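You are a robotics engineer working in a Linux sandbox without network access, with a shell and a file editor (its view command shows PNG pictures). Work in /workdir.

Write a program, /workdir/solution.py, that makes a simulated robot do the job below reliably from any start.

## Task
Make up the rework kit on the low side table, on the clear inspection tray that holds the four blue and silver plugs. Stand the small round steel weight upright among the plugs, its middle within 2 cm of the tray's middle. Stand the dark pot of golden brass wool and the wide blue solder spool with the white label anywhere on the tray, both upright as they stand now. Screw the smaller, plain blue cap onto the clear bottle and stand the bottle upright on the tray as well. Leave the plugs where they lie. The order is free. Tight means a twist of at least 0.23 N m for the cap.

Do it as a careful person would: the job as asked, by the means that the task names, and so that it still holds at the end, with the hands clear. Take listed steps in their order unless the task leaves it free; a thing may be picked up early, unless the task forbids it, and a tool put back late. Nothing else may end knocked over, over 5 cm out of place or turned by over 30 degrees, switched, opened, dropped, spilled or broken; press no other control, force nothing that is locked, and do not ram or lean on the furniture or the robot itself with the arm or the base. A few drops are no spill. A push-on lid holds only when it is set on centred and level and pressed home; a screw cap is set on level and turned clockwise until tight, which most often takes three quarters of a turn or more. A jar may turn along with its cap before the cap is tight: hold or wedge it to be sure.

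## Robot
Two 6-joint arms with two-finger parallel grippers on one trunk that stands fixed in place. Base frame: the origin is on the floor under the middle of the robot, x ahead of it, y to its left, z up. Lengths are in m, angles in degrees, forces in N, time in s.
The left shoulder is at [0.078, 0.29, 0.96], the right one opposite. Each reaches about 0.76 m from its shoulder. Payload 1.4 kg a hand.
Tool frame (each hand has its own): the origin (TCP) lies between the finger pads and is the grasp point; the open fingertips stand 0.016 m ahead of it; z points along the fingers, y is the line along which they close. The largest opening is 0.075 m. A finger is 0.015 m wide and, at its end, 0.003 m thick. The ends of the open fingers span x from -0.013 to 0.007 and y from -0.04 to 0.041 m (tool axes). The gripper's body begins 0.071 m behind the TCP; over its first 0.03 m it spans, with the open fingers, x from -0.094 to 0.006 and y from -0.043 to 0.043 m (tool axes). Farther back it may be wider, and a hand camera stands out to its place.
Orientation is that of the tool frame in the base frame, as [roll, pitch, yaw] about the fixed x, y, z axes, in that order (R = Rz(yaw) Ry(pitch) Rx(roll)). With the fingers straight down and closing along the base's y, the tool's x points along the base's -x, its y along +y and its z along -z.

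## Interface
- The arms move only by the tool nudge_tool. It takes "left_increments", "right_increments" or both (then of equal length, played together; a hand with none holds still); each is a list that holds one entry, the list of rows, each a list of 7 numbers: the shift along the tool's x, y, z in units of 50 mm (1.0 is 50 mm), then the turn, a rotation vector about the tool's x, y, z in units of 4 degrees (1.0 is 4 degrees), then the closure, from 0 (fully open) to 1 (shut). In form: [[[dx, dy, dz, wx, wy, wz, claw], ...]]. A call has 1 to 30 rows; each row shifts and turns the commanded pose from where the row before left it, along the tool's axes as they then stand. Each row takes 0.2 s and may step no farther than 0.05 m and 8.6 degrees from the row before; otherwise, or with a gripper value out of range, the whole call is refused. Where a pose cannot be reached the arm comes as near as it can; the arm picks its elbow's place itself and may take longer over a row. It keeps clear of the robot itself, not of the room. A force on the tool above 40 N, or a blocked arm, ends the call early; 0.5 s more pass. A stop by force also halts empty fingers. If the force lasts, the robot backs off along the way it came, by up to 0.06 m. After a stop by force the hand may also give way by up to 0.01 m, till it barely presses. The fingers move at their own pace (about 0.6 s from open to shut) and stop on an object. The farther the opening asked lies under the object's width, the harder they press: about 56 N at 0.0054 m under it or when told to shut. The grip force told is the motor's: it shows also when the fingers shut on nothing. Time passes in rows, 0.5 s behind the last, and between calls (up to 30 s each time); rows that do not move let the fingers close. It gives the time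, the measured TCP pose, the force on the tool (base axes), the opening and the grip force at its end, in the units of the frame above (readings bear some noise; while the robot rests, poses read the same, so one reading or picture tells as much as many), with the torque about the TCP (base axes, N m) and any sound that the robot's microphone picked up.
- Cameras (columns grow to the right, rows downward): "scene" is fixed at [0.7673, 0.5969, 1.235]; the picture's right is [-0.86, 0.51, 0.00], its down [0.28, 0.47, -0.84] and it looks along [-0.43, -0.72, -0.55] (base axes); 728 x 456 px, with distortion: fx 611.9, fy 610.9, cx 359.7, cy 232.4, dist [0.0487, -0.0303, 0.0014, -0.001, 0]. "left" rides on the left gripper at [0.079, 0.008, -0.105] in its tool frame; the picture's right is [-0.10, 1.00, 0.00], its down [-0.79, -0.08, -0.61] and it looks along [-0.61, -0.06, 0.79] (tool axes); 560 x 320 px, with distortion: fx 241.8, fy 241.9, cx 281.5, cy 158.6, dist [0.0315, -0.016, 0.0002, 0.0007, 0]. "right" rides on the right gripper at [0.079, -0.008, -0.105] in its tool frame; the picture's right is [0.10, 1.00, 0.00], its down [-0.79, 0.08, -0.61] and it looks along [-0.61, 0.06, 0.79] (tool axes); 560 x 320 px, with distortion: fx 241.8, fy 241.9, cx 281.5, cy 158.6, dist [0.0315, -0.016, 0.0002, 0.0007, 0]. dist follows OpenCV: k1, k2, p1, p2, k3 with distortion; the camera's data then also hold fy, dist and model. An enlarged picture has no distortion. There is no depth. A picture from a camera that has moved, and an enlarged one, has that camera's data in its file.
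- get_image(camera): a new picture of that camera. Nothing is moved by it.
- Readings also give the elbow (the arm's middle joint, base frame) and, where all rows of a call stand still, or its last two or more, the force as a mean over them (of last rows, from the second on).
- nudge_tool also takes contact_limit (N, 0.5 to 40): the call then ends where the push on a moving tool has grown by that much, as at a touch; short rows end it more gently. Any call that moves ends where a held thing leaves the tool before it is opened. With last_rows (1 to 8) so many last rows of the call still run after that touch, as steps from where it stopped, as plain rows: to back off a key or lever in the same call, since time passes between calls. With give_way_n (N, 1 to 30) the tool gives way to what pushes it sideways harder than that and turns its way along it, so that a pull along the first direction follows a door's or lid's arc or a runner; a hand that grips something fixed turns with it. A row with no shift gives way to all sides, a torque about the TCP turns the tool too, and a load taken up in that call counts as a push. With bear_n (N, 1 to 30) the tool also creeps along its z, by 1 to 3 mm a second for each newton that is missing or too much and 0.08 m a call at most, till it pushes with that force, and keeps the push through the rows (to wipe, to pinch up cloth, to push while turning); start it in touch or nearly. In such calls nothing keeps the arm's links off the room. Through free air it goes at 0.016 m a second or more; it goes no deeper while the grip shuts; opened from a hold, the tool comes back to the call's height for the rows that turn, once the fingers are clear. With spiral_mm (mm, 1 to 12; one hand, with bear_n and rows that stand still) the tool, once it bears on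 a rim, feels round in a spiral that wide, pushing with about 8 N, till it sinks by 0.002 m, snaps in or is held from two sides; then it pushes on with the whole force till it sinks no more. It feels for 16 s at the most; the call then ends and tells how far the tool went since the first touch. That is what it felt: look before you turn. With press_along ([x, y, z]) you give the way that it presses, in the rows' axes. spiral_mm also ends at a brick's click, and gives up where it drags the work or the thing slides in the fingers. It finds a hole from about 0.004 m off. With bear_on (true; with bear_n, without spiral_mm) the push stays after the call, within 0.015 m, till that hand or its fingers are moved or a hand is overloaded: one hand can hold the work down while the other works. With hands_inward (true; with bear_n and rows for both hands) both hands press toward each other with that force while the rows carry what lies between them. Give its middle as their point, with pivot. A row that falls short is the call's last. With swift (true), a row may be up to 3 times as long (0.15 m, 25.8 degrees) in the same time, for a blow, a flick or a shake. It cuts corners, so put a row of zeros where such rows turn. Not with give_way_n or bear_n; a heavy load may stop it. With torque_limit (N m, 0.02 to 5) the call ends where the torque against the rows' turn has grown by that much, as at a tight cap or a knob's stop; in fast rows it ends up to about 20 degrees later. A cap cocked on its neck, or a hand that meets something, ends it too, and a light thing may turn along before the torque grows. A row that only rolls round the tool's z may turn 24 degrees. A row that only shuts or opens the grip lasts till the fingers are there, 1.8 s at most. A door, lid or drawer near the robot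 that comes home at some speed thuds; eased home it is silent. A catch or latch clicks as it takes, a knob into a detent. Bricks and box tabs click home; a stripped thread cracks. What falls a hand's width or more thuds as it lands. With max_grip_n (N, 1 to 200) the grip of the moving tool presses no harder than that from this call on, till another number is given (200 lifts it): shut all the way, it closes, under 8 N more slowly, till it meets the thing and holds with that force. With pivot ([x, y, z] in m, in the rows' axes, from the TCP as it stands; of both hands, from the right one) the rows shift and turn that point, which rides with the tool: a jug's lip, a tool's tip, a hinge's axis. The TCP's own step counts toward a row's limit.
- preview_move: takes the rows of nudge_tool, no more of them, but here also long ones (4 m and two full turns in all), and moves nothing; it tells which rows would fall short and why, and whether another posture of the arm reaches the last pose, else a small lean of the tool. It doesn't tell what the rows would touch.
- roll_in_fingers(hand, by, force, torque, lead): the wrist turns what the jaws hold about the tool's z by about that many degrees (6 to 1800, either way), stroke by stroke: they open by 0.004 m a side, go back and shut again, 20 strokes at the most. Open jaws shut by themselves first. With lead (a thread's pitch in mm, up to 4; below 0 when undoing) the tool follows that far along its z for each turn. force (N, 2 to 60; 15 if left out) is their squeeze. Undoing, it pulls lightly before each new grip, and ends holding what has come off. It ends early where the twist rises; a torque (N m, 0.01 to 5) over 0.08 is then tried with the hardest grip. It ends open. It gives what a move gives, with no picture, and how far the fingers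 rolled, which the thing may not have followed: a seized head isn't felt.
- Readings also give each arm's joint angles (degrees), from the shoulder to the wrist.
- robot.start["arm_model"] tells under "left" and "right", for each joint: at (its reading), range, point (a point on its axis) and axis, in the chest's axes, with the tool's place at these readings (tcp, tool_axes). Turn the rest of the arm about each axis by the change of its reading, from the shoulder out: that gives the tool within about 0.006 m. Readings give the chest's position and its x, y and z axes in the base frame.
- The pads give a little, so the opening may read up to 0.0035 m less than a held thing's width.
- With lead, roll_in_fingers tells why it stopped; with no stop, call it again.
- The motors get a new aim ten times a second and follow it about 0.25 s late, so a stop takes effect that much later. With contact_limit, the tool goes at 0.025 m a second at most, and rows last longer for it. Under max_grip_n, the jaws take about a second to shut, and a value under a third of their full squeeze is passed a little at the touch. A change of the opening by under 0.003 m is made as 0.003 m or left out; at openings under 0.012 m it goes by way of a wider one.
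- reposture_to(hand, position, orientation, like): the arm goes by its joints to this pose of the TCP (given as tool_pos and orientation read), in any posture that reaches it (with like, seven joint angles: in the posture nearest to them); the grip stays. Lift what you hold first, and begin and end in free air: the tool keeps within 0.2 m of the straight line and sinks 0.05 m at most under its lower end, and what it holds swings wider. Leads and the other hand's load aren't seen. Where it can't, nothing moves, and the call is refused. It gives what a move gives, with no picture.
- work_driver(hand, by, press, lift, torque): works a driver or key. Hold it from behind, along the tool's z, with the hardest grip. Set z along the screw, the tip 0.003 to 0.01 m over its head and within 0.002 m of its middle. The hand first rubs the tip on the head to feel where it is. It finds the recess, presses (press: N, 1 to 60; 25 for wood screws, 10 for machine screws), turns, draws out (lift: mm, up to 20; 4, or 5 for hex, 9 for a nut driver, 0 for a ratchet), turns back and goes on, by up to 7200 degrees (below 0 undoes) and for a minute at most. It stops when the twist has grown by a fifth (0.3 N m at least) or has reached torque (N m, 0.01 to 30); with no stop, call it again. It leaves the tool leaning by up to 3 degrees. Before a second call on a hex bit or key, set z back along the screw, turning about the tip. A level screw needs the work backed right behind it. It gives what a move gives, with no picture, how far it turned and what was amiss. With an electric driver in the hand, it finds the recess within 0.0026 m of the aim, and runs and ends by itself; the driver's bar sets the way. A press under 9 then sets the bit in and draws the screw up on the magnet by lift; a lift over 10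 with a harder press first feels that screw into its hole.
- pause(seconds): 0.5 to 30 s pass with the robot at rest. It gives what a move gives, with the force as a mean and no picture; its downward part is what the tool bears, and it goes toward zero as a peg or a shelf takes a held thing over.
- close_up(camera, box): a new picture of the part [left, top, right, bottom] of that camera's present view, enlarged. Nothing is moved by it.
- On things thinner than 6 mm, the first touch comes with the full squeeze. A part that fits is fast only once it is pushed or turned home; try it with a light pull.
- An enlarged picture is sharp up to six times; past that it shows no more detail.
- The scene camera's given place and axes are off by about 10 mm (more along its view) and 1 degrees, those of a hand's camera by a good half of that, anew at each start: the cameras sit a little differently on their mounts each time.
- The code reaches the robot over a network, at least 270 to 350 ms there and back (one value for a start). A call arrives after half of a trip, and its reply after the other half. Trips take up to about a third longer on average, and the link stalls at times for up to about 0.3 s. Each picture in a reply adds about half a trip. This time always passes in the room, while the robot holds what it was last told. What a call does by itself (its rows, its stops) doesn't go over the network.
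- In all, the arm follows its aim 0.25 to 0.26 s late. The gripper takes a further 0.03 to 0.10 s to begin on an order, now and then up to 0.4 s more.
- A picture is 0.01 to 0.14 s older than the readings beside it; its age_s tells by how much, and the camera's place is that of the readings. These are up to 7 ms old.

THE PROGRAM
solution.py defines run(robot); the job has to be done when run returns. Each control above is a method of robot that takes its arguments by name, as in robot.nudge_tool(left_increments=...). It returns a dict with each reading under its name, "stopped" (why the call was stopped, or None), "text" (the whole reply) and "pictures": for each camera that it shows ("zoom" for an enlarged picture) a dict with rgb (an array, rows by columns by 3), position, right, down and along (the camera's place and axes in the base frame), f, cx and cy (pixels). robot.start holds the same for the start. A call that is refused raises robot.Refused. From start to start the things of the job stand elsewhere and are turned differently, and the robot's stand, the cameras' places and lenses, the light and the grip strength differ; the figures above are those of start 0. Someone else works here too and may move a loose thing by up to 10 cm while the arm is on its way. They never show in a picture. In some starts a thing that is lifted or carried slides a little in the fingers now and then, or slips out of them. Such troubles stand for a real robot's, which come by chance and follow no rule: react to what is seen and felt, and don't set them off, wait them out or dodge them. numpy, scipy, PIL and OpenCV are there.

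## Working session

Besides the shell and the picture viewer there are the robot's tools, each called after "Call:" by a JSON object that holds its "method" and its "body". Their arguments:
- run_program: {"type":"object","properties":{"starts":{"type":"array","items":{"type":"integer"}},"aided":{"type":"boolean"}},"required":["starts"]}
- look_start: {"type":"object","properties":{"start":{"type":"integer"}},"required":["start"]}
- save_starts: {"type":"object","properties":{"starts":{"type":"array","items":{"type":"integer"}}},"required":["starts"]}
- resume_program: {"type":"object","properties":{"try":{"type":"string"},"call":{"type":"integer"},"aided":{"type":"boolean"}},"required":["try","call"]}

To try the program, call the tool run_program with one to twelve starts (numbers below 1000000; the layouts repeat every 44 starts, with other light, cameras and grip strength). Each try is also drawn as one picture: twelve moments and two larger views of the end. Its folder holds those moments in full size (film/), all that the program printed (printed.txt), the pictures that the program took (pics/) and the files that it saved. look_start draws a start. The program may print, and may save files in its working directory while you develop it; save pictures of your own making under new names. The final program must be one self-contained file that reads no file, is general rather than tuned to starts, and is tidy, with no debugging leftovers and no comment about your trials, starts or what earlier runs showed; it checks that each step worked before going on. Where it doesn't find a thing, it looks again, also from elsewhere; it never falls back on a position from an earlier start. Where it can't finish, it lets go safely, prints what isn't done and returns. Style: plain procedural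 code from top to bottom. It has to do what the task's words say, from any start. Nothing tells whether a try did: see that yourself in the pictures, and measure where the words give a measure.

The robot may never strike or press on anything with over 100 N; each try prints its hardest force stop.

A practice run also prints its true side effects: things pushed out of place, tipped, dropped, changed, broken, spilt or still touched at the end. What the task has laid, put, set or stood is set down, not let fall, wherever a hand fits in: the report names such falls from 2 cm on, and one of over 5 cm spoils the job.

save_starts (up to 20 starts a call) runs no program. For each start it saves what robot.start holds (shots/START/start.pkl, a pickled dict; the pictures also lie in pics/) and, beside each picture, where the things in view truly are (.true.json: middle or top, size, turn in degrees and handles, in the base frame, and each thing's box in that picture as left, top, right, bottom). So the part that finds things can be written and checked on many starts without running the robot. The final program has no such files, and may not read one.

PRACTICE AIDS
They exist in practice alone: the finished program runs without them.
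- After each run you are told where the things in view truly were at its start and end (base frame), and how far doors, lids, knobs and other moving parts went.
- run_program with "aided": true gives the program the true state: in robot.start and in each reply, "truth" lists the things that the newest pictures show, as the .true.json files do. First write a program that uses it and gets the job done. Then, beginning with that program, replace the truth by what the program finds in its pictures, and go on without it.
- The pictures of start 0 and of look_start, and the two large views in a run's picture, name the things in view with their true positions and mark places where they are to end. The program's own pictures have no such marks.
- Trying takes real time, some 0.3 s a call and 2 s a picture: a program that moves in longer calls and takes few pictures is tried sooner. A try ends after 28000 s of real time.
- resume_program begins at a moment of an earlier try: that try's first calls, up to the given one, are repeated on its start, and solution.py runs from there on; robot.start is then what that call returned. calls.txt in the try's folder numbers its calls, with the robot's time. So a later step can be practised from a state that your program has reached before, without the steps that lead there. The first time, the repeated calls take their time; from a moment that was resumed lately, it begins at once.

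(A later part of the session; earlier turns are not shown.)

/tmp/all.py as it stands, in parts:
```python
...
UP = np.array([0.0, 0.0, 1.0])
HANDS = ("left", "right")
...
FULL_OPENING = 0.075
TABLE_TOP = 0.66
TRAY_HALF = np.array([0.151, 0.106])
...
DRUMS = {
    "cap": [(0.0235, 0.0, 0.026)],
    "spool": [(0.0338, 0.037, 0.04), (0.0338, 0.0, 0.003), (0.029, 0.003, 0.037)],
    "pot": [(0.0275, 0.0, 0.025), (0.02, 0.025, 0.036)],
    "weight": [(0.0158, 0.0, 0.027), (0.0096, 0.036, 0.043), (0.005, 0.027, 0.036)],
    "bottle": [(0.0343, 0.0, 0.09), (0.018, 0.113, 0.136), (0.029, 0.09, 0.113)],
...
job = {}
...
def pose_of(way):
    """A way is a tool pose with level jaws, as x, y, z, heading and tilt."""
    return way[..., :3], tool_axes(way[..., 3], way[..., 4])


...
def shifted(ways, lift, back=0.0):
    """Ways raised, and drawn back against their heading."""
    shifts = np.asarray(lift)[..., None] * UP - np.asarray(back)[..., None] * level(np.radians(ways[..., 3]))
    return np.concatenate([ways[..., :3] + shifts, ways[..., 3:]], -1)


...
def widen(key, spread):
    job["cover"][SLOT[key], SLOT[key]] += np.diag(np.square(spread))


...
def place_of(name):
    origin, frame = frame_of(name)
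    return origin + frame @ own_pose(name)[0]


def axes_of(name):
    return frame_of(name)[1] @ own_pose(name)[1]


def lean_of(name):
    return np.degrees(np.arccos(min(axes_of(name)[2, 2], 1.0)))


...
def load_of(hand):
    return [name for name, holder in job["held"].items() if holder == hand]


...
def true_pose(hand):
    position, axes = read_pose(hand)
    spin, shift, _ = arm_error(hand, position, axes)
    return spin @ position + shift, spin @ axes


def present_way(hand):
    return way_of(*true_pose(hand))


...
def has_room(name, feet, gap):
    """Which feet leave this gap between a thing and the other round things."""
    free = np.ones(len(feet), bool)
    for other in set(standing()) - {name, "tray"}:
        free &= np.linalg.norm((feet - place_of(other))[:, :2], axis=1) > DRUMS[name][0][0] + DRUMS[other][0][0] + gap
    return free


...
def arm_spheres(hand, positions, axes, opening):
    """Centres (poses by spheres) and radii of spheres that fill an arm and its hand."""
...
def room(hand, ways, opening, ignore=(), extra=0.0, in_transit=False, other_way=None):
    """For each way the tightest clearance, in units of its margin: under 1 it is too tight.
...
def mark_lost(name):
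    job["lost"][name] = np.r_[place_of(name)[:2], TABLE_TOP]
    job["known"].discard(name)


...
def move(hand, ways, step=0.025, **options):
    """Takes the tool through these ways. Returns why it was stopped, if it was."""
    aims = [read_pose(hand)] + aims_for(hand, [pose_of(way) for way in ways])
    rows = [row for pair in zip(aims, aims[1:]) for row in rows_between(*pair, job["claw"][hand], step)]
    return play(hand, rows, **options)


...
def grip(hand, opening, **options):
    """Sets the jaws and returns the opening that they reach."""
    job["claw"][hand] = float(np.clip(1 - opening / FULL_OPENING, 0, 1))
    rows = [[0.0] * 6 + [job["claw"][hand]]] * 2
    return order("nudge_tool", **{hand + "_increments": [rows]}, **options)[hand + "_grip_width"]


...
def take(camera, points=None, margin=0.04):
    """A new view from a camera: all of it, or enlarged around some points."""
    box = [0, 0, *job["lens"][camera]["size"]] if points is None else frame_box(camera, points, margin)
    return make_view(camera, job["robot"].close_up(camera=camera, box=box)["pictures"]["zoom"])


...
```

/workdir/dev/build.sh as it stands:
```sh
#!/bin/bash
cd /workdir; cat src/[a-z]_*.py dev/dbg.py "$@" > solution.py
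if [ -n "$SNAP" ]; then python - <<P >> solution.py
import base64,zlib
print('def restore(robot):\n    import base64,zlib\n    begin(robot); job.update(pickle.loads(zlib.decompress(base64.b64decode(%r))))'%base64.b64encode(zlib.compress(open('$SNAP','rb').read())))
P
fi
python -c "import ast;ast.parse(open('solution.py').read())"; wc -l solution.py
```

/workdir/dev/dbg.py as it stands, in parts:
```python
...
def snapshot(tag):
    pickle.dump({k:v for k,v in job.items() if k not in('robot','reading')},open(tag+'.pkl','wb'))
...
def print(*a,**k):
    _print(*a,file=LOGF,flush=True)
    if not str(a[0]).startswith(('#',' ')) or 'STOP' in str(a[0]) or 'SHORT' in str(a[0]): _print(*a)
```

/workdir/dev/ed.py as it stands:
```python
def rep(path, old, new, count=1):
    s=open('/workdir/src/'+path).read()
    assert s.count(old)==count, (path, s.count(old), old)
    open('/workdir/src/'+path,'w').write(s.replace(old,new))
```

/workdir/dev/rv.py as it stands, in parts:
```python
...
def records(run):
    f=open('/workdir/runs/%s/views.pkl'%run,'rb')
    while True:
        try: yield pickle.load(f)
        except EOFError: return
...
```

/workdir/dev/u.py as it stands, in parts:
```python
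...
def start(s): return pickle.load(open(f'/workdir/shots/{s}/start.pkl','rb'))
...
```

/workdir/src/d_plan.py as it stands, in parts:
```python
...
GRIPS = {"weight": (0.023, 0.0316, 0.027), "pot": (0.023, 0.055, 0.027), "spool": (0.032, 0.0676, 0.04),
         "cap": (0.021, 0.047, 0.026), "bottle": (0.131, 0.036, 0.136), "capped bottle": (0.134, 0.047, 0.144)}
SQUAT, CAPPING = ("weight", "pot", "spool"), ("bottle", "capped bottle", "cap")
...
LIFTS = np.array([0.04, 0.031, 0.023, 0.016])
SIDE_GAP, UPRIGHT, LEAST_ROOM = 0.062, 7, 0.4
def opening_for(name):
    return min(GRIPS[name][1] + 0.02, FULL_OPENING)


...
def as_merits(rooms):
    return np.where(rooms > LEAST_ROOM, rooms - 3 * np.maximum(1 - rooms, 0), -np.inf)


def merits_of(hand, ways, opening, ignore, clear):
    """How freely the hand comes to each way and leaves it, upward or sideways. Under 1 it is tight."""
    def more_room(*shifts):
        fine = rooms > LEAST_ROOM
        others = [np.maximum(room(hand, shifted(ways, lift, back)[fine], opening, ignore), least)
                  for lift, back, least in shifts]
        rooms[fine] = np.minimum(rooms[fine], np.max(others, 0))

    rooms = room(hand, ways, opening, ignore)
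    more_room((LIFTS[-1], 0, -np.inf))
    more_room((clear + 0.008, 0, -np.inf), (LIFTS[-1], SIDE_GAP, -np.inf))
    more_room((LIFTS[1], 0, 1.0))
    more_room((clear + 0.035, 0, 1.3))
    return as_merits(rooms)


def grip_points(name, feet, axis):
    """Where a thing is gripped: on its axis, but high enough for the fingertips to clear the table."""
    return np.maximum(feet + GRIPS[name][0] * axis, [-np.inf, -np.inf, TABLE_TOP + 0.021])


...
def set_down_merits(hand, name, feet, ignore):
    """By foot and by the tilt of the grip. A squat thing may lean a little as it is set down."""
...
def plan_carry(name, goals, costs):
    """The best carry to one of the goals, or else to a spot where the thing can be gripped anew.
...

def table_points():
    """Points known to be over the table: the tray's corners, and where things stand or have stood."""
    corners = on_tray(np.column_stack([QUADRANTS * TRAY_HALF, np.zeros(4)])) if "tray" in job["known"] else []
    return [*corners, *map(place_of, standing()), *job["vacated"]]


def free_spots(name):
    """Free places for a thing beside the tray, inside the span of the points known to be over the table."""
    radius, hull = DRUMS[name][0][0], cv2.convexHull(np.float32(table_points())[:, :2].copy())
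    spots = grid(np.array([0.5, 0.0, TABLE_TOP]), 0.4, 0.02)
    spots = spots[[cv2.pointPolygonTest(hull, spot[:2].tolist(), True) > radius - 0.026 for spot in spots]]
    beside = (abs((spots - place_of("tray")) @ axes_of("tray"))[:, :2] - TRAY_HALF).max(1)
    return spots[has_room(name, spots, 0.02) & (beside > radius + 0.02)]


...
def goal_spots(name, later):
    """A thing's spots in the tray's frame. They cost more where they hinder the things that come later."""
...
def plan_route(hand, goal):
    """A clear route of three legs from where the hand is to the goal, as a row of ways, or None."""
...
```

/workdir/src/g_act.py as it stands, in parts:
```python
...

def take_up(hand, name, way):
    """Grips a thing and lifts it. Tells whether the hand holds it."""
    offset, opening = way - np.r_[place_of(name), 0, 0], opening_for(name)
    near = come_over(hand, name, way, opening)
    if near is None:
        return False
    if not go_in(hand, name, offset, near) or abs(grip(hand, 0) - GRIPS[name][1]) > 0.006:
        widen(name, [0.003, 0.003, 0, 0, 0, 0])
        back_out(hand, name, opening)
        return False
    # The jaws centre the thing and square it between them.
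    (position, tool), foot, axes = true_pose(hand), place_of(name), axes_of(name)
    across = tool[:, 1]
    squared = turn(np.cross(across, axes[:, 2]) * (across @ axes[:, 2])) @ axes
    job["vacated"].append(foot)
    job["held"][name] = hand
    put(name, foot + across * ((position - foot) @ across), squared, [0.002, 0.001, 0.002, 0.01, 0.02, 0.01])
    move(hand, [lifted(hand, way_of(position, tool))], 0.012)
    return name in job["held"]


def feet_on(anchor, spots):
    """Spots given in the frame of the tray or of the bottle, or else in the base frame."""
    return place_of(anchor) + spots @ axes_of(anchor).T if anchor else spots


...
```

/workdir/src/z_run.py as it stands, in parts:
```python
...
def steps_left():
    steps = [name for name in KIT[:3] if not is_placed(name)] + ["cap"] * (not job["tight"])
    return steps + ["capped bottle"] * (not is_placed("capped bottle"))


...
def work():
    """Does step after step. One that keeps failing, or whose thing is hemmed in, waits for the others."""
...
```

```bash
cd /workdir/dev && cp -r ../src ../bak/src_1015 && cat ed.py load.py snap.py && python - <<'E'
from ed import rep
rep('d_plan.py','''    """How freely the hand comes to each way and leaves it, upward or sideways. Under 1 it is tight."""
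    def more_room(*shifts):
        fine = rooms > LEAST_ROOM
        others = [np.maximum(room(hand, shifted(ways, lift, back)[fine], opening, ignore), least)
                  for lift, back, least in shifts]
        rooms[fine] = np.minimum(rooms[fine], np.max(others, 0))

    rooms = room(hand, ways, opening, ignore)
''','''    """How freely the hand comes to each way, shuts there and leaves it, upward or sideways. Under 1 it is tight."""
    def more_room(*shifts, jaws=opening):
        fine = rooms > LEAST_ROOM
        others = [np.maximum(room(hand, shifted(ways, lift, back)[fine], jaws, ignore), least)
                  for lift, back, least in shifts]
        rooms[fine] = np.minimum(rooms[fine], np.max(others, 0))

    rooms = room(hand, ways, opening, ignore)
    more_room((0, 0, -np.inf), jaws=opening - 0.014)
''')
rep('g_act.py','''def take_up(hand, name, way):
''','''def shut_on(hand, name):
    """Shuts the jaws. Tells whether they hold the thing, and not the tray's rim along with it."""
    is_by_tray = beside_tray(place_of(name)) < DRUMS[name][0][0] + 0.005
    return -0.006 < grip(hand, 0) - GRIPS[name][1] < (0.0007 if is_by_tray else 0.006)


def take_up(hand, name, way):
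''')
rep('g_act.py','''or abs(grip(hand, 0) - GRIPS[name][1]) > 0.006:
        widen(name, [0.003''','''or not shut_on(hand, name):
        widen(name, [0.003''')
rep('d_plan.py','''    beside = (abs((spots - place_of("tray")) @ axes_of("tray"))[:, :2] - TRAY_HALF).max(1)
    return spots[has_room(name, spots, 0.02) & (beside > radius + 0.02)]
''','''    return spots[has_room(name, spots, 0.02) & (beside_tray(spots) > radius + 0.02)]
''')
rep('d_plan.py','''def table_points():
''','''def beside_tray(points):
    """How far points are outside the tray's rim."""
    return (abs((points - place_of("tray")) @ axes_of("tray"))[..., :2] - TRAY_HALF).max(-1)


def table_points():
''')
E
grep -n 'TRAY_HALF' ../src/*.py | cut -c1-170
```

```text
def rep(path, old, new, count=1):
    s=open('/workdir/src/'+path).read()
    assert s.count(old)==count, (path, s.count(old), old)
    open('/workdir/src/'+path,'w').write(s.replace(old,new))
import glob,types,sys,pickle,json,numpy as np,cv2,time
np.set_printoptions(linewidth=200,suppress=True,precision=2)
src=''.join(open(f).read() for f in sorted(glob.glob('/workdir/src/[a-z]_*.py')))
open('/tmp/all.py','w').write(src)
exec(compile(src,'/tmp/all.py','exec'))
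from u import start,truth
NM={'test weight':'weight','brass wool pot':'pot','solder spool':'spool','brine bottle':'bottle','cap':'cap','parts tray':'tray'}
_mv=make_view
def make_view(camera,picture):
    v=_mv(camera,picture); rgb=picture['rgb']
    if 'dist' in picture:
        f=picture['f']; rgb=cv2.undistort(rgb,np.array([[f,0,picture['cx']],[0,picture['fy'],picture['cy']],[0,0,1]]),np.array(picture['dist'],float),None,np.array([[f,0,picture['cx']],[0,f,picture['cy']],[0,0,1]]))
    v['colour']=rgb*(170/max(np.percentile(rgb.mean(2),90),60)); return v
def tw(tr):
    tr=tr.values() if isinstance(tr,dict) else tr
    return {NM[t['name']]:(np.array(t['centre'][:2]+[t['foot_top_z'][0]]),t['yaw']) for t in tr if t['name'] in NM}
def fresh(reading):
    job.clear(); job.update(reading=reading,vacated=[],doubted=[],tight=False,turned=0.0,lean={h:np.zeros(6) for h in HANDS},claw=dict.fromkeys(HANDS,0.0)); job['failed grips']={}; job['tried holds']=[]; job['random']=np.random.default_rng(0); reset_estimate()
def draw(view,names,k=1):
    im=np.clip(view['colour'],0,255).astype(np.uint8); im[view['covered']>0]//=2; im[view['covered']>0,0]+=30
    im=cv2.resize(im,None,fx=k,fy=k,interpolation=cv2.INTER_CUBIC)
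    if not names: return im
    rows,pixels,normals,scale,depth,slopes,owner=predict(view,names)
    if not len(rows): return im
    off,ok=edge_offsets(view,rows,pixels,normals,scale,2)
    for q,o,g in zip(pixels,off,ok): cv2.circle(im,np.round((q+.5)*k-.5).astype(int).tolist(),1,(0,255,0) if abs(o)<1.2 and g else (255,0,0),-1)
    return im
def sheet(ims,cols,path='/tmp/a.png',k=1):
    h=max(i.shape[0] for i in ims); w=max(i.shape[1] for i in ims); W=np.zeros((h*((len(ims)+cols-1)//cols),w*cols,3),np.uint8)
    for j,i in enumerate(ims): W[j//cols*h:j//cols*h+i.shape[0],j%cols*w:j%cols*w+i.shape[1]]=i
    cv2.imwrite(path,cv2.resize(W,None,fx=k,fy=k,interpolation=cv2.INTER_AREA)[:,:,::-1])
from rv import *
for r in records(sys.argv[1]):
    if r['n']==int(sys.argv[2]):
        j=pickle.loads(r['job']); j['state']=r['after']; pickle.dump(j,open('/tmp/snap.pkl','wb')); print('ok')
../src/a_head.py:21:TRAY_HALF = np.array([0.151, 0.106])
../src/a_head.py:27:TRAY_PARTS = [(0, 0, *TRAY_HALF, TRAY_FLOOR, 0.002),
../src/a_head.py:28:              (0, 0, TRAY_HALF[0], 0.002, TRAY_CROSS, 0.005), (0, 0, 0.002, TRAY_HALF[1], TRAY_CROSS, 0.005),
../src/a_head.py:29:              *[(0, s * (TRAY_HALF[1] - 0.0025), TRAY_HALF[0], 0.0025, TRAY_RIM, 0.003) for s in (-1, 1)],
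../src/a_head.py:30:              *[(s * (TRAY_HALF[0] - 0.0025), 0, 0.0025, TRAY_HALF[1], TRAY_RIM, 0.003) for s in (-1, 1)],
../src/b_vision.py:89:    a, b = TRAY_HALF - 0.0025
../src/d_plan.py:179:    return (abs((points - place_of("tray")) @ axes_of("tray"))[..., :2] - TRAY_HALF).max(-1)
../src/d_plan.py:184:    corners = on_tray(np.column_stack([QUADRANTS * TRAY_HALF, np.zeros(4)])) if "tray" in job["known"] else []
../src/z_run.py:16:    return np.linalg.norm(offset) < 0.016 if name == "weight" else (offset < TRAY_HALF - DRUMS[name][0][0]).all()
```

```bash
cd /workdir/dev && export OMP_NUM_THREADS=1 OPENBLAS_NUM_THREADS=1 && python - <<'E'
from ed import rep
rep('g_act.py','''    is_by_tray = beside_tray(place_of(name)) < DRUMS[name][0][0] + 0.005
    return -0.006 < grip(hand, 0) - GRIPS[name][1] < (0.0007 if is_by_tray else 0.006)
''','''    is_by_rim = name in SQUAT and abs(beside_tray(place_of(name))) < DRUMS[name][0][0] + 0.015
    return -0.006 < grip(hand, 0) - GRIPS[name][1] < (0.0007 if is_by_rim else 0.006)
''')
E
cat > z1.py <<'E'
from load import *
new=merits_of
def old(hand, ways, opening, ignore, clear):
    def more_room(*shifts):
        fine = rooms > LEAST_ROOM
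        others = [np.maximum(room(hand, shifted(ways, lift, back)[fine], opening, ignore), least) for lift, back, least in shifts]
        rooms[fine] = np.minimum(rooms[fine], np.max(others, 0))
    rooms = room(hand, ways, opening, ignore)
    more_room((LIFTS[-1], 0, -np.inf)); more_room((clear + 0.008, 0, -np.inf), (LIFTS[-1], SIDE_GAP, -np.inf)); more_room((LIFTS[1], 0, 1.0)); more_room((clear + 0.035, 0, 1.3))
    return as_merits(rooms)
for f in sys.argv[1:]:
    job.clear(); job.update(pickle.load(open(f,'rb')))
    if job['lost'] or job['held']: continue
    for step in [s for s in steps_left() if s in SQUAT]:
        out=[]
        for m in (old,new):
            globals()['merits_of']=m
            spots,costs=goal_spots(step,[])
            p=plan_carry(step,feet_on('tray',spots),costs)
            th=max((set_down_merits(h,step,feet_on('tray',spots),(step,))-costs[:,None]).max() for h in HANDS)
            out.append('%s %.2f'%(None if p is None else '%s %s %s'%(p[0],(p[1]*[1e3,1e3,1e3,1,1]).round(),p[2]),th))
        print(f.split('/')[-2:],step,'same' if out[0]==out[1] else out,flush=True)
E
python z1.py ../runs/051_start67/s124.pkl ../runs/051_start6*/survey.pkl > /tmp/z1a.txt & python z1.py ../runs/051_start7*/survey.pkl > /tmp/z1b.txt; wait; cat /tmp/z1a.txt /tmp/z1b.txt | cut -c1-230
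```

```text
['051_start67', 's124.pkl'] weight same
['051_start67', 's124.pkl'] pot same
['051_start67', 's124.pkl'] spool same
['051_start64', 'survey.pkl'] weight same
['051_start64', 'survey.pkl'] pot same
['051_start64', 'survey.pkl'] spool same
['051_start65', 'survey.pkl'] weight same
['051_start65', 'survey.pkl'] pot same
['051_start65', 'survey.pkl'] spool same
['051_start66', 'survey.pkl'] weight same
['051_start66', 'survey.pkl'] pot same
['051_start66', 'survey.pkl'] spool same
['051_start67', 'survey.pkl'] weight same
['051_start67', 'survey.pkl'] pot same
['051_start67', 'survey.pkl'] spool same
['051_start68', 'survey.pkl'] weight same
['051_start68', 'survey.pkl'] pot same
['051_start68', 'survey.pkl'] spool same
['051_start69', 'survey.pkl'] weight same
['051_start69', 'survey.pkl'] pot same
['051_start69', 'survey.pkl'] spool same
['051_start70', 'survey.pkl'] weight same
['051_start70', 'survey.pkl'] pot same
['051_start70', 'survey.pkl'] spool same
['051_start71', 'survey.pkl'] weight same
['051_start71', 'survey.pkl'] pot same
['051_start71', 'survey.pkl'] spool same
['051_start72', 'survey.pkl'] weight same
['051_start72', 'survey.pkl'] pot same
['051_start72', 'survey.pkl'] spool same
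['051_start73', 'survey.pkl'] weight same
['051_start73', 'survey.pkl'] pot same
['051_start73', 'survey.pkl'] spool same
['051_start74', 'survey.pkl'] weight same
['051_start74', 'survey.pkl'] pot same
['051_start74', 'survey.pkl'] spool same
['051_start75', 'survey.pkl'] weight same
['051_start75', 'survey.pkl'] pot same
['051_start75', 'survey.pkl'] spool same
```

```bash
cd /workdir/dev && export OMP_NUM_THREADS=1 OPENBLAS_NUM_THREADS=1 && cat > z2.py <<'E'
from rv import *
job.clear(); job.update(pickle.load(open('../runs/051_start67/s124.pkl','rb')))
T,A=place_of('tray'),axes_of('tray')
print('pot in tray',(place_of('pot')-T)@A*1e3,lean_of('pot'),A)
spots,costs=goal_spots('pot',['spool','capped bottle'])
p=plan_carry('pot',feet_on('tray',spots),costs); print(p)
way=np.array([.524,.168,.686,57,46.]); way[:3]=grip_points('pot',place_of('pot'),UP)
for op in (.075,.068,.061,.055):
    c,r=arm_spheres('right',*pose_of(way[None]),op)
    q=((c[0]-T)@A)*1e3; i=np.argsort(q[:,2]-r*1e3)[:8]
    print(op,room('right',way[None],op,('pot',))); print(np.column_stack([q[i],r[i]*1e3]).round(1).tolist())
for r in records('051_start67'):
    if 128<=r['n']<=145:
        j=pickle.loads(r['job']); job.clear(); job.update(j); job['reading']=r['reading']; job['state']=r['after']
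        tr=r['truth']; 
        print(r['n'],r['camera'],'tcp',(true_pose('right')[0]-place_of('tray'))@axes_of('tray')*1e3,present_way('right')[3:],'pot',(place_of('pot')-place_of('tray'))@axes_of('tray')*1e3,r['reading']['right_grip_width'],tr['pot']['centre'],tr['tray']['centre'],tr['tray']['yaw'])
E
cat rv.py | head -30; python z2.py; python rv.py 051_start67 130 132 136 143
```

```text
from load import *
def records(run):
    f=open('/workdir/runs/%s/views.pkl'%run,'rb')
    while True:
        try: yield pickle.load(f)
        except EOFError: return
def view_of(rec,after=False):
    job.clear(); job.update(pickle.loads(rec['job']),reading=rec['reading'])
    if after: job['state']=rec['after']
    p=dict(rec['pic']); p['rgb']=cv2.imdecode(p['rgb'],1); v=make_view(rec['camera'],p); return v
if __name__=='__main__':
    ims=[]; want=list(map(int,sys.argv[2:]))
    for rec in records(sys.argv[1]):
        if rec['n'] in want:
            v=view_of(rec,True); cover_robot(v); im=draw(v,[n for n in THINGS if n in job['known']]); im=cv2.resize(im,(560,320)); cv2.putText(im,'%d %s'%(rec['n'],rec['camera']),(5,20),0,.6,(255,255,0),2); ims.append(im)
    sheet(ims,2)
pot in tray [117.15  33.82   3.93] 0.5573528242993854 [[-0.71 -0.7   0.  ]
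 [ 0.7  -0.71 -0.  ]
 [ 0.   -0.    1.  ]]
('left', array([  0.52,   0.17,   0.69, -75.78,  56.  ]), None)
0.075 [1.43]
[[156.8, 35.0, 13.8, 1.5], [80.4, 19.0, 14.1, 1.5], [157.3, 32.5, 16.5, 1.5], [81.0, 16.5, 16.7, 1.5], [157.8, 30.0, 19.1, 1.5], [81.5, 14.0, 19.4, 1.5], [156.0, 41.1, 20.4, 2.0], [78.7, 24.9, 20.7, 2.0]]
0.068 [0.28]
[[153.4, 34.3, 13.8, 1.5], [83.9, 19.7, 14.1, 1.5], [153.9, 31.8, 16.5, 1.5], [84.4, 17.2, 16.7, 1.5], [154.4, 29.3, 19.1, 1.5], [84.9, 14.8, 19.3, 1.5], [152.6, 40.4, 20.5, 2.0], [82.1, 25.6, 20.7, 2.0]]
0.061 [-0.86]
[[149.9, 33.6, 13.8, 1.5], [87.3, 20.5, 14.1, 1.5], [150.5, 31.1, 16.5, 1.5], [87.8, 18.0, 16.7, 1.5], [151.0, 28.6, 19.1, 1.5], [88.3, 15.5, 19.3, 1.5], [149.2, 39.7, 20.5, 2.0], [85.6, 26.3, 20.7, 2.0]]
0.055 [-0.83]
[[147.0, 33.0, 13.9, 1.5], [90.2, 21.1, 14.1, 1.5], [147.5, 30.5, 16.5, 1.5], [90.8, 18.6, 16.7, 1.5], [148.1, 28.0, 19.1, 1.5], [91.3, 16.1, 19.3, 1.5], [146.2, 39.0, 20.5, 2.0], [88.5, 27.0, 20.7, 2.0]]
128 scene tcp [113.62  62.04  76.99] [57.64 46.15] pot [117.14  33.84   3.92] 0.075 [0.535, 0.165, 0.682] [0.642, 0.106, 0.668] 135.0
129 left tcp [113.59  62.04  77.  ] [57.64 46.16] pot [117.1   33.82   3.93] 0.075 [0.535, 0.165, 0.682] [0.642, 0.106, 0.668] 135.0
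130 right tcp [112.77  63.14  75.78] [57.67 45.89] pot [117.05  33.75   3.99] 0.075 [0.535, 0.165, 0.682] [0.642, 0.106, 0.668] 135.0
132 right tcp [116.35  31.61  50.97] [57.11 46.08] pot [117.05  33.69   3.98] 0.075 [0.535, 0.165, 0.682] [0.642, 0.106, 0.668] 135.0
136 right tcp [117.64  30.31  37.22] [57.06 46.92] pot [117.04  33.64   3.94] 0.075 [0.535, 0.165, 0.682] [0.642, 0.106, 0.668] 135.0
143 scene tcp [105.61  47.17  71.54] [12.48 45.88] pot [104.    43.81  51.64] 0.0565 [0.538, 0.147, 0.731] [0.604, 0.039, 0.711] 103.0
144 left tcp [104.61  46.79  72.41] [12.39 45.99] pot [102.6   43.04  53.68] 0.0565 [0.538, 0.147, 0.731] [0.604, 0.039, 0.711] 103.0
145 right tcp [106.34  47.54  71.89] [12.57 45.81] pot [102.38  42.86  53.71] 0.0565 [0.538, 0.147, 0.731] [0.604, 0.039, 0.711] 103.0
```

View /tmp/a.png

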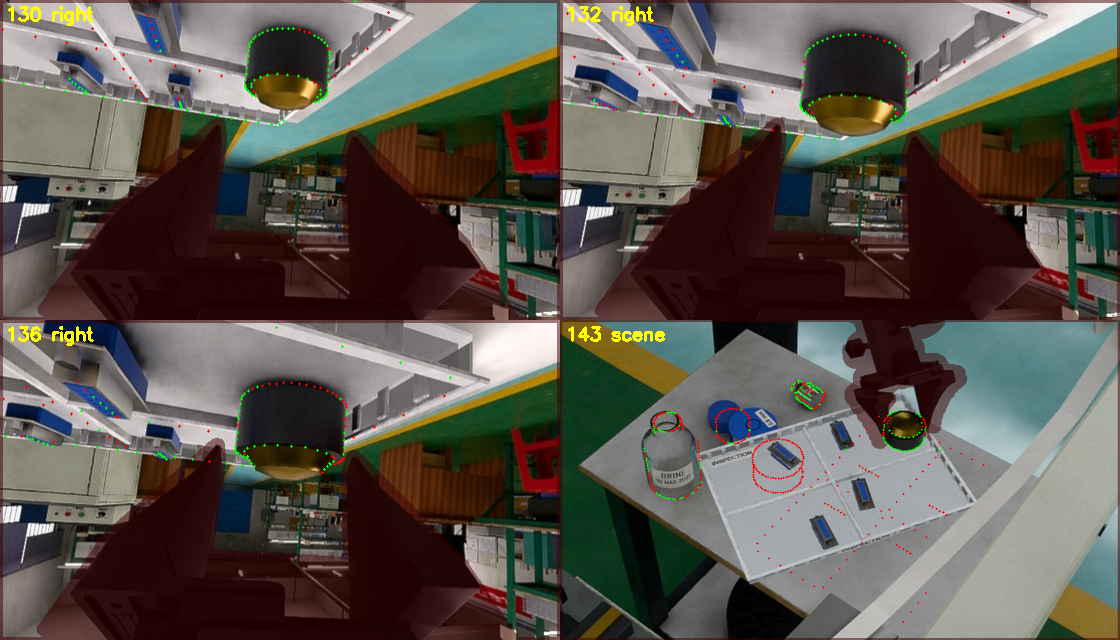

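```bash
cd /workdir/dev && export OMP_NUM_THREADS=1 OPENBLAS_NUM_THREADS=1 && sed -i "s/globals()\['merits_of'\]=m/sys.modules['load'].merits_of=m/" z1.py && (python z1.py ../runs/051_start67/s124.pkl ../runs/051_start6*/survey.pkl > /tmp/z1a.txt & python z1.py ../runs/051_start7*/survey.pkl > /tmp/z1b.txt; wait); cat /tmp/z1a.txt /tmp/z1b.txt | grep -v same | cut -c1-230; cat /tmp/z1a.txt /tmp/z1b.txt | grep -c same
```

```text
['051_start67', 's124.pkl'] weight ['left [399.  39. 681.  34.  55.] [0.4  0.06 0.66] 2.27', 'left [399.  39. 681.  34.  55.] [0.4  0.06 0.66] 1.85']
['051_start67', 's124.pkl'] pot ['right [525. 169. 687.  57.  46.] None 2.35', 'left [525. 169. 687. -76.  56.] None 2.35']
['051_start66', 'survey.pkl'] weight ['right [308. 153. 683.  61.  40.] None 2.22', 'left [308. 153. 683. -73.  40.] None 1.89']
['051_start67', 'survey.pkl'] weight ['left [398.  72. 683. -34.  30.] None 2.27', 'left [398.  72. 683. -34.  30.] None 1.85']
['051_start69', 'survey.pkl'] weight ['right [394. 164. 683.  54.  46.] None 2.19', 'right [394. 164. 683.  54.  46.] None 1.86']
['051_start70', 'survey.pkl'] weight ['left [430. 145. 683. -23.  40.] None 2.22', 'right [430. 145. 683.  50.  40.] None 1.83']
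['051_start71', 'survey.pkl'] weight ['right [443. 186. 683.  52.  51.] None 1.96', 'left [443. 186. 683. -17.  56.] None 1.71']
['051_start73', 'survey.pkl'] weight ['left [455.  50. 683. -32.  51.] None 2.17', 'left [455.  50. 683. -32.  51.] None 1.78']
['051_start73', 'survey.pkl'] spool ['left [ 458.  -75.  692. -103.   30.] None 2.30', 'left [458. -75. 692. -69.  40.] None 2.30']
['051_start75', 'survey.pkl'] weight ['right [401. 130. 683.  10.  51.] None 2.17', 'right [401. 130. 683.  10.  51.] None 1.83']
29
```

```bash
cd /workdir && cat > dev/y2.py <<'E'
def run(robot):
    restore(robot)
    try:
        work(); print('left:',steps_left())
    finally: snapshot('end')
E
SNAP=runs/051_start67/s124.pkl dev/build.sh dev/y2.py
```

```text
2364 solution.py
```

Call:
{"method": "resume_program", "body": {"try": "051_start67", "call": 124, "aided": true}}

```text
start 67: the program ran to its end; ended at 936 s after 312 calls; force stops 0; side effects: none; picture: runs/052_start67/film.png
truly, at the start (base frame, m): test weight middle [0.406, 0.068, 0.682], turned -137.0 degrees; parts tray middle [0.643, 0.105, 0.668], turned 135.0 degrees; brass wool pot middle [0.485, 0.042, 0.678], turned 22.0 degrees; solder spool middle [0.547, -0.025, 0.68], turned -135.0 degrees; brine bottle middle [0.539, -0.164, 0.728], turned 93.0 degrees; cap middle [0.459, -0.078, 0.673], turned 135.0 degrees; data plug middle [0.576, 0.095, 0.674], turned -135.0 degrees; data plug middle [0.653, 0.173, 0.674], turned -135.0 degrees; data plug middle [0.632, 0.038, 0.674], turned -135.0 degrees; inspection machine take-up spool middle [0.685, 0.303, 1.175], turned to 0.0 degrees (shut 0.0, open 360.0); data plug middle [0.71, 0.116, 0.674], turned -135.0 degrees
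truly, at the end (base frame, m): test weight middle [0.646, 0.105, 0.692], turned 4.0 degrees; parts tray middle [0.641, 0.106, 0.668], turned 135.0 degrees; brass wool pot middle [0.54, 0.137, 0.682], turned 35.0 degrees; solder spool middle [0.61, 0.211, 0.684], turned -110.0 degrees; brine bottle middle [0.683, -0.004, 0.732], turned 109.0 degrees
truly, parts that move: inspection machine take-up spool turns from 0 (shut) to 360 (open) degrees: 0 at the start, 0 to 0 on the way, 0 at the end
The cap binds at over 0.5 N m after 435 degrees.
left: []
```

```bash
cd /workdir && grep -v 'travel\|search tray\|turned ' runs/052_start67/log.txt | cut -c1-200 | head -70
```

```text
#0-0 plan_carry(weight) -> left [398.  38. 681.  33.  54.] [0.4 0.1 0.7] 3s 
#3-6 review() -> True s:bcpstw l:bcpstw r:bcpstw 2s cap[-9  4  0] spo[-9  4  0] pot[-10   4   0] wei[ 9 18 22] bot[-9  5  0] tra[-10   4  -1]
#0-6 come_over(left weight [398.  38. 681.  33.  54.]) -> [22.  0.] 2s 
#6-11 go_in(left weight [-19. -14.   5.  33.  54.]) -> True 0s 
#0-13 take_up(left weight [398.  38. 681.  33.  54.]) -> True 3s 
#15-18 review() -> True s:bcpstw l:sw r:bcst 3s cap[-9  4  0] spo[-9  4  0] pot[-10   4   0] wei[-9  3 -1] bot[-9  5  0] tra[-10   4  -1]
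#18-18 find_lost() -> True 0s 
#26 touch 2.3 7.5 weight est [-230.5  -50.1    2.9] true [-231.  -49.    0.] F [-4.9, 5.6, 3.2]
#13-28 set_down(left weight) -> True 5s 
#0-28 do_step(weight) -> True 11s 
#30-33 review() -> True s:bcpstw l:bcpstw r:bcpstw 2s cap[-9  4  0] spo[-9  4  0] pot[-10   4   0] wei[-8  4  0] bot[-9  5  0] tra[-10   4  -1]
#33-33 find_lost() -> True 0s 
#33-33 plan_carry(weight) -> left [402.  60. 682. -35.  30.] None 1s 
#35-38 review() -> True s:bcpstw l:cpstw r:bcpstw 2s cap[-9  4  0] spo[-9  4  0] pot[-10   4   0] wei[-8  4  0] bot[-9  5  0] tra[-10   4  -1]
#33-38 come_over(left weight [402.  60. 682. -35.  30.]) -> [22.  0.] 2s 
#38-42 go_in(left weight [  0.   0.  23. -35.  30.]) -> True 0s 
#33-44 take_up(left weight [402.  60. 682. -35.  30.]) -> True 3s 
#45-48 review() -> True s:bcstw l:tw r:bcpst 3s cap[-8  4  0] spo[-9  4  0] pot[-10   4   0] wei[-9  3 -1] bot[-9  5  0] tra[-10   4  -1]
#48-48 find_lost() -> True 0s 
#58 touch -0.7 8.0 weight est [ 6.8  0.8 10.1] true [ 3. -1. 11.] F [-9.0, 3.3, 3.1]
#44-60 set_down(left weight tray) -> True 5s 
#33-60 do_step(weight) -> True 9s 
#65 search weight 3 views reach 0.12 -> 0.68 [636.7 109.2 670. ] lean 0 0s
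#62-65 review() -> True s:bcpstw l:bcpst r:bcpstw 2s cap[-8  4  0] spo[-9  4  0] pot[-10   4   0] wei[-10   4  -1] bot[-9  5  0] tra[-11   4  -1]
#65-65 find_lost() -> True 0s 
#65-65 plan_carry(spool) -> left [538. -21. 692. -34.  30.] None 1s 
#70 search weight 3 views reach 0.12 -> 0.62 [636.8 109.1 670. ] lean 0 0s
#67-70 review() -> True s:bcpstw l:bcstw r:bcpst 2s cap[-8  4  0] spo[-9  4  0] pot[-10   4   0] wei[-10   4  -1] bot[-9  5  0] tra[-11   4  -1]
#65-70 come_over(left spool [538. -21. 692. -34.  30.]) -> [26.  0.] 2s 
#70-77 go_in(left spool [  0.   0.  32. -34.  30.]) -> True 1s 
#65-79 take_up(left spool [538. -21. 692. -34.  30.]) -> True 3s 
#80-83 review() -> True s:bcpstw l:stw r:bcpstw 3s cap[-8  4  0] spo[-10   3   0] pot[-10   4   0] wei[-10   4  -1] bot[-9  5  0] tra[-11   4  -1]
#83-83 find_lost() -> True 0s 
#93 touch -0.4 7.8 spool est [-31.6 103.4   4.1] true [-32. 105.   4.] F [-6.6, 2.4, 3.1]
#79-95 set_down(left spool tray) -> True 6s 
#65-95 do_step(spool) -> True 12s 
#99 search weight 3 views reach 0.12 -> 0.63 [637.2 108.9 670. ] lean 0 0s
#96-99 review() -> True s:bcpstw l:bcpstw r:bcpstw 2s cap[-8  4  0] spo[-10   3   0] pot[-9  3  0] wei[-10   4  -1] bot[-9  5  0] tra[-10   4  -1]
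#99-99 find_lost() -> True 0s 
#99-99 plan_carry(cap) -> right [450. -75. 681.  30.  15.] None 0s 
#104 search weight 3 views reach 0.12 -> 0.49 [637.2 108.9 670. ] lean 0 0s
#101-104 review() -> True s:bcpstw l:cpstw r:bc 2s cap[-8  4  0] spo[-10   3   0] pot[-9  3  0] wei[-10   4  -1] bot[-9  5  0] tra[-10   4  -1]
#99-104 come_over(right cap [450. -75. 681.  30.  15.]) -> [23.  0.] 2s 
#104-112 go_in(right cap [ 0.  0. 21. 30. 15.]) -> True 0s 
#99-114 take_up(right cap [450. -75. 681.  30.  15.]) -> True 3s 
#118 search weight 3 views reach 0.12 -> 0.58 [637.3 109.1 670. ] lean 0 0s
#115-118 review() -> True s:bcpstw l:bcpstw r:bcpstw 3s cap[-8  5  0] spo[-10   4   0] pot[-9  3  0] wei[-10   4  -1] bot[-9  5  0] tra[-10   4  -1]
#118-118 find_lost() -> True 0s 
#130 touch -4.3 0.0 cap est [  8.9   2.9 121.2] true [  0.   0. 122.] F [2.1, 0.5, 1.5]
#114-132 seat_cap(right) -> True 5s 
#99-132 do_step(cap) -> True 9s 
#137 search weight 3 views reach 0.12 -> 0.58 [637.2 109.2 670. ] lean 0 0s
#134-137 review() -> True s:Bpstw l:Bpstw r:Bpstw 2s spo[-10   4   0] pot[-9  4  0] wei[-10   4  -1] cap[-9  6  1] tra[-10   4  -1]
#137-137 find_lost() -> True 0s 
#143 search weight 3 views reach 0.12 -> 0.50 [637.2 109.2 670. ] lean 0 0s
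#140-143 review() -> True s:Bpstw l:B r:Bpstw 2s spo[-10   4   0] pot[-9  4  0] wei[-10   4  -1] cap[-9  6  1] tra[-11   4  -1]
#137-143 come_over(left capped bottle [ 536. -154.  734.  -70.   76.]) -> [48.  0.] 2s 
#143-148 go_in(left capped bottle [ -2.   3.  73. -70.  76.]) -> True 0s 
#155 search weight 3 views reach 0.12 -> 0.46 [637.3 109.  670. ] lean 0 0s
#152-155 review() -> True s:Bpstw l:B r:B 2s spo[-10   4   0] pot[-9  4  0] wei[-10   4  -1] cap[-9  4  1] tra[-10   4  -1]
#149-155 come_over(right capped bottle [ 537. -158.  799.  -54.    0.]) -> [28.  0.] 3s 
#155-163 go_in(right capped bottle [  0.   0. 139. -54.   0.]) -> True 1s 
#164-166 turn_stroke(right [ 537. -160.  799.  -54.    0.]) -> 40 False 0s 
#170-172 turn_stroke(right [ 537. -160.  799.  -54.    0.]) -> 40 False 0s 
#176-178 turn_stroke(right [ 537. -160.  799.  -54.    0.]) -> 40 False 0s 
#181-183 turn_stroke(right [ 537. -160.  799.  -55.    0.]) -> 39 False 0s 
#188-190 turn_stroke(right [ 537. -160.  799.  -54.    0.]) -> 40 False 0s 
#193-195 turn_stroke(right [ 537. -160.  799.  -54.    0.]) -> 40 False 0s 
#199-201 turn_stroke(right [ 537. -160.  799.  -54.    0.]) -> 40 False 0s 
#204-206 turn_stroke(right [ 537. -160.  799.  -54.    0.]) -> 39 False 0s 
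```

```bash
cd /workdir && for i in 11 12 13 14; do echo "--- x$i"; cut -c1-200 dev/x$i.py | head -24; done; grep -h "STOP.*left the tool" -B1 runs/04[3-7]*/log.txt runs/051*/log.txt | grep -c STOP; grep -h "slipped" runs/0[345]*/printed.txt | sort | uniq -c; sed -n 260,400p src/d_plan.py
```

```text
--- x11
def run(robot):
    restore(robot); w=way_of(*true_pose('left'))
    rows=rows_between(read_pose('left'),motor_pose('left',*pose_of(np.array([.439,-.123,.783,-6,80]))),0.,.012)
    print(robot.preview_move(left_increments=[rows])['text'][:900])
    r=order('nudge_tool',left_increments=[rows]); print(r['text'][:1500]); print([k for k in r])
    job['robot'].close_up(camera='scene',box=[0,0,728,456])
--- x12
def run(robot):
    r=robot.start; print({k:v for k,v in r.items() if 'force' in k or 'moment' in k or 'width' in k})
    for t in r.get('truth') or []:
        if t['name'] in('cap','brine bottle'): print(t)
    robot.close_up(camera='scene',box=BOX)
    robot.get_image(camera='left'); r=robot.get_image(camera='right')
    for t in r.get('truth') or []:
        if t['name'] in('cap','brine bottle'): print(t)
BOX=[220,220,460,370]
--- x13
def run(robot):
    begin(robot); survey(robot.start)
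    v=take('scene'); eye=camera_pose(v)[0]
    h='left'; p=np.array([.5,.27,.86]); d=unit(p-eye)
    out=[]
    for k in range(3):
        if k==0:
            y=d; z=unit(np.array([1,-.3,-.3])-y*(y@[1,-.3,-.3]))
            y=-y if np.cross(y,z)[2]>0 else y
        elif k==1:
            x=-d if d[2]>0 else d; z=unit(np.array([1,-.3,-.3])-x*(x@[1,-.3,-.3])); y=np.cross(z,x)
        else:
            y=d; z=unit(np.array([1,-.3,-.3])-y*(y@[1,-.3,-.3]))
            y=-y if np.cross(y,z)[2]>0 else y; grip(h,.045)
        R=np.column_stack([np.cross(y,z),y,z]); a=motor_pose(h,p,R); print(posture(h,*a)[0])
        if k==0: travel(h,np.r_[p,-20,40])
        play(h,rows_between(read_pose(h),a,job['claw'][h],.02))
        absorb(take(h))
        P,R=true_pose(h); v=take('scene',[P+R@q for q in ([0,0,.02],[-.09,0,-.18],[.09,0,-.12])],.04)
        out.append((job['robot'].pic,{k:v for k,v in job.items() if k!='robot'}))
    pickle.dump(out,open('side.pkl','wb'))
--- x14
_tu=take_up; DROPPED=set()
def take_up(hand,name,way):
    ok=_tu(hand,name,way)
    k=int(round(TRUTH['tray']['centre'][0]*1000)) if 'k' not in job else job['k']; job['k']=k
    want={610:('weight','capped bottle'),530:('bottle','cap'),641:('spool','capped bottle'),629:('pot','weight','cap'),653:('capped bottle',),663:('bottle','weight')}.get(k,('capped bottle',))
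    if ok and name in want and name not in DROPPED:
        DROPPED.add(name); w=present_way(hand); lean={'weight':45,'cap':40,'spool':30,'pot':30}.get(name,38)
        s=-1 if w[4]>30 else 1
        move(hand,[w+[0,0,-.02*('bottle' in name),0,s*lean]],.012)
        mark_lost(name); del job['held'][name]; job['fallen'].add(name); grip(hand,.075); job['robot'].pause(seconds=2); print('DROPPED',name); take('scene'); tell(name.split()[-1])
        move(hand,[shifted(present_way(hand),.05)]); return False
    return ok
17
      1 The bottle has slipped out of the right hand.
     10 The capped bottle has slipped out of the left hand.
      7 The pot has slipped out of the left hand.
      2 The pot has slipped out of the right hand.
      8 The spool has slipped out of the left hand.
      3 The spool has slipped out of the right hand.
      6 The weight has slipped out of the left hand.
      4 The weight has slipped out of the right hand.
    for tried in job["tried holds"]:
        near, alike = np.linalg.norm((hold - tried)[:2]) < 0.025, abs(hold - tried)[3:] < [6, 2]
        cost += near * (0.15 + 0.3 * alike[1] + 0.3 * alike.all())
    return cost


def plan_hold(foot):
    """How one hand holds the bottle's body at this foot while the other turns the cap.

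    Returns the merit, the hand that turns, the holder's way and the ways at a stroke's start and end.
    """
    best = (-np.inf, None, None, None, None)
    for capper, holder in (HANDS, HANDS[::-1]):
        holds, hold_merits = holds_on(holder, foot)
        if not len(holds):
            continue
        held, held_radii = arm_spheres(holder, *pose_of(holds), 2 * DRUMS["bottle"][0][0])
        guarded, guarded_radii = guarded_spheres(holder, *pose_of(holds), 2 * DRUMS["bottle"][0][0])
        for sweep, merits in sweeps_on(capper, foot):
            true = arm_spheres(capper, *pose_of(sweep), STROKE_OPENING - 0.006)
            read = guarded_spheres(capper, *pose_of(sweep), STROKE_OPENING - 0.006)
            for index, hold in enumerate(holds):
                apart = np.minimum((sphere_gaps(*true, held[index], held_radii) - 0.006) / 0.003,
                                   sphere_gaps(*read, guarded[index], guarded_radii) / GUARD_MARGIN)
                both = np.minimum(np.minimum(merits, hold_merits[index]), np.where(apart > 0, apart, -np.inf))
                both -= hold_cost(holder, hold) + sweep[0, 4] / 40
                for steps in (3, 4, 6):
                    for first, last in zip(range(len(sweep)), range(steps, len(sweep))):
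                        merit = both[first:last + 1].min() + steps / 8
                        if merit > best[0] and sweep[first, 3] - sweep[last, 3] < 10 * steps + 1:
                            best = (merit, capper, hold, sweep[first], sweep[last])
    return best


def capping_merit(name, foot):
    """How well a bottle at this foot can be given its cap, if it has none yet, and have it tightened."""
    merit = plan_hold(foot)[0]
    if name == "bottle" and merit > -np.inf:
        seats = [best_ways(hand, "cap", (foot + CAP_SEAT * UP)[None], CAPPING)[0] for hand in HANDS]
        job["imagined"] = {"bottle": foot}
        picks = [best_ways(hand, "cap", place_of("cap")[None], CAPPING)[0] for hand in HANDS]
        job["imagined"] = {}
        merit = min(merit, 0.4 + max(np.minimum(seats, picks).max(), min(np.max(seats), np.max(picks)) - 1))
    return merit


def capping_spots(name, least):
    """Free spots where the bottle can be capped with more than this merit, and what each costs."""
    spots = free_spots(name)
    merits = np.array([capping_merit(name, spot) for spot in spots])
    spots, merits = spots[merits > least], merits[merits > least]
    return spots, merits.max(initial=least) - merits + 2 * np.linalg.norm(spots - place_of(name), axis=1)


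# A route is checked at these shares of its length: most densely near its ends.
ROUTE_SHARES = (0.3 * np.linspace(0, 2, 44) + 0.7 * (1 - np.cos(np.linspace(0, np.pi, 44)))) / 2


def to_polar(hand, way):
    """A way as the arm's swing, its reach, the height, the skew from the swing, and the tilt."""
    swing, reach = bearing(hand, way), np.linalg.norm((way[:3] - ARM_BASE[hand])[:2])
    return np.array([swing, reach, way[2], (way[3] - swing + 180) % 360 - 180, way[4]])


def from_polar(hand, polar):
    places = ARM_BASE[hand] + polar[..., 1:2] * level(np.radians(polar[..., 0]))
    return np.stack([places[..., 0], places[..., 1], polar[..., 2], polar[..., 0] + polar[..., 3], polar[..., 4]], -1)


def fall_risk(hand, routes):
    """A load is best carried low, and not over the plugs or the other things."""
    risk = np.zeros(routes.shape[:-1])
    for name in load_of(hand):
        positions, axes = pose_of(routes)
        feet = positions + axes @ own_pose(name)[0]
        risk += 12 * np.maximum(feet[..., 2] - TABLE_TOP - 0.025, 0)
        plugs = on_tray(np.column_stack([PLUG_PLACES, np.zeros(4)]))
        for point in [*plugs, *(place_of(other) for other in standing() if other != "tray")]:
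            risk += np.clip((DRUMS[name][0][0] + 0.045 - np.linalg.norm((feet - point)[..., :2], axis=-1)) / 0.02, 0, 2)
    return risk


def plan_route(hand, goal):
    """A clear route of three legs from where the hand is to the goal, as a row of ways, or None."""
    ends = np.array([present_way(hand), goal])
    opening, polar = job["reading"][hand + "_grip_width"], np.array([to_polar(hand, way) for way in ends])
    needed = np.minimum(room(hand, ends, opening, in_transit=True) - 0.1, 1)
    if needed[1] < 0:
        return None
    spread = np.array([8, 0.05, 0.035, 10, 0 if load_of(hand) else 10])
    vias = np.array([np.clip(polar, [-180, 0, z, -180, -90], [180, far, 2, 180, 90])
                     for z in np.arange(0.72, 1.0, 0.03) for far in (1, 0.5, 0.42, 0.34)])
    vias = np.concatenate([vias, [polar[0] + [[1 / 3], [2 / 3]] * (polar[1] - polar[0])]])
    for attempt in range(14):
        corners = np.concatenate([polar[:1] + 0 * vias[:, :1], vias, polar[1:] + 0 * vias[:, :1]], 1)
        lengths = np.linalg.norm(np.diff(corners, axis=1) * [0.008, 1, 1, 0.003, 0.003], axis=2) + 1e-6
        stations = ROUTE_SHARES[:, None] * lengths.sum(1)[:, None, None]
        shares = np.clip((stations - lengths.cumsum(1)[:, None]) / lengths[:, None] + 1, 0, 1)
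        routes = from_polar(hand, polar[0] + shares @ np.diff(corners, axis=1))
        steps = np.linalg.norm(np.diff(routes, axis=1, prepend=routes[:, :1]) * [1, 1, 1, 0.002, 0.002], axis=2)
        gone = steps.cumsum(1)
        left = gone[:, -1:] - gone
        rooms = room(hand, routes, opening, (), np.clip(np.minimum(gone, left) / 5 - 0.003, 0, 0.012), True)
        lack = np.maximum(np.minimum(np.minimum(needed[0] + gone * 5, needed[1] + left * 5), 1) - rooms, 0)
        costs = (steps * (1 + fall_risk(hand, routes))).sum(1) + steps.max(1)
        costs += lack.max(1) + 3 * lack.mean(1) - 0.1 * rooms.mean(1)
        fine = lack.max(1) < 0.05 * attempt + 0.01
        if attempt > 2 * len(load_of(hand)) and fine.any():
            return routes[np.where(fine, costs, np.inf).argmin()]
        # The next round tries the best routes again, variations of them, and fresh ones.
        best, noise = vias[np.argsort(costs)[:5]], spread * job["random"].standard_normal((40, 2, 5))
        shares = np.sort(job["random"].uniform(-0.2, 1.2, (15, 2, 5)).clip(0, 1), axis=1)
        vias = np.concatenate([best, np.tile(best, (8, 1, 1)) + noise * np.linspace(0.2, 1, 40)[:, None, None],
                               polar[0] + shares * (polar[1] - polar[0]) + noise[:15] + [0, -0.03, 0.03, 0, 0]])
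    return None


def table_middle():
    points = [place_of(name) for name in standing()] or [np.array([0.5, 0.0, 0.0])]
    return np.r_[(np.min(points, 0) + np.max(points, 0))[:2] / 2, TABLE_TOP]


def parking_ways(hand, busy):
    """Ways near the shoulder where an idle hand overlooks the table, clear of the other's busy ways, the best first."""
    side = 1 if hand == "left" else -1
    swing, radius, z, aside, tilt = np.array(list(itertools.product(
        range(-45, 31, 15), (0.17, 0.21), (0.91, 0.95, 1.0), (-20, 0, 15, 30), (10, 28)))).T
    ways = from_polar(hand, np.column_stack([side * swing, radius, z, 0 * z, tilt]))
    toward = table_middle() - ways[:, :3]
    ways[:, 3] = np.degrees(np.arctan2(toward[:, 1], toward[:, 0])) + side * aside
    rooms = np.min([room(hand, ways, FULL_OPENING, (), 0.01, True, way) for way in busy], 0)
    costs = (abs(swing - 15) + abs(aside)) / 60 + 3 * radius + 2 * z - tilt / 30
    ranks = np.argsort(costs - np.minimum(3 * rooms - 2, np.minimum(rooms, 1.6)))
    return ways[ranks[np.sort(np.unique(swing[ranks], return_index=True)[1])]]


def viewing_ways(hand, point):
    """Ways from which the hand's camera has this point in sight, the best first."""
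    ways = ways_at(hand, np.tile(point, (4, 1)), np.arange(0, 46, 15.0), SKEWS[2:-2])
    sight = unit(np.array([0.035, 0, 0]) - CAMERA_ON_TOOL)
    distances = np.array([0.26, 0.31, 0.37, 0.44])[:, None, None]
```

```bash
cd /workdir && cat > dev/x16.py <<'E'

_tr=travel; DROPPED=set(); RNG=[]
def travel(hand,way):
    if not RNG: RNG.append(np.random.default_rng(int(abs(job['robot'].start['pictures']['scene']['rgb'].astype(int).sum()))))
    for name in load_of(hand):
        if name not in DROPPED:
            DROPPED.add(name)
            if RNG[0].random()<{'weight':.9,'pot':.75,'spool':.75,'capped bottle':.6}.get(name,.35):
                route=plan_route(hand,way)
                if route is None: break
                gone=np.linalg.norm(np.diff(route,axis=0,prepend=route[:1])*[1,1,1,.004,.004],axis=1).cumsum()
                share=RNG[0].random(); stations=np.linspace(0,share*gone[-1],int(share*gone[-1]/.018)+2)[1:]
                ways=np.column_stack([np.interp(stations,gone,c) for c in route.T])
                if len(ways)>2: move(hand,ways[:-2])
                if name not in job['held']: return False
                z=place_of(name)[2]-TABLE_TOP; saved=job['held'].pop(name); job['claw'][hand]=1-opening_for(name)/FULL_OPENING
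                move(hand,ways[-2:]); job['held'][name]=saved; mark_lost(name); del job['held'][name]; job['fallen'].add(name)
                take('scene'); t=TRUTH[name.split()[-1]]
                print('DROPPED',name,'share %.2f z %.3f'%(share,z),t['centre'],t.get('tilt')); job['claw'][hand]=1.0; grip(hand,0)
                return False
    return _tr(hand,way)
E
dev/build.sh dev/x16.py
```

```text
2377 solution.py
```

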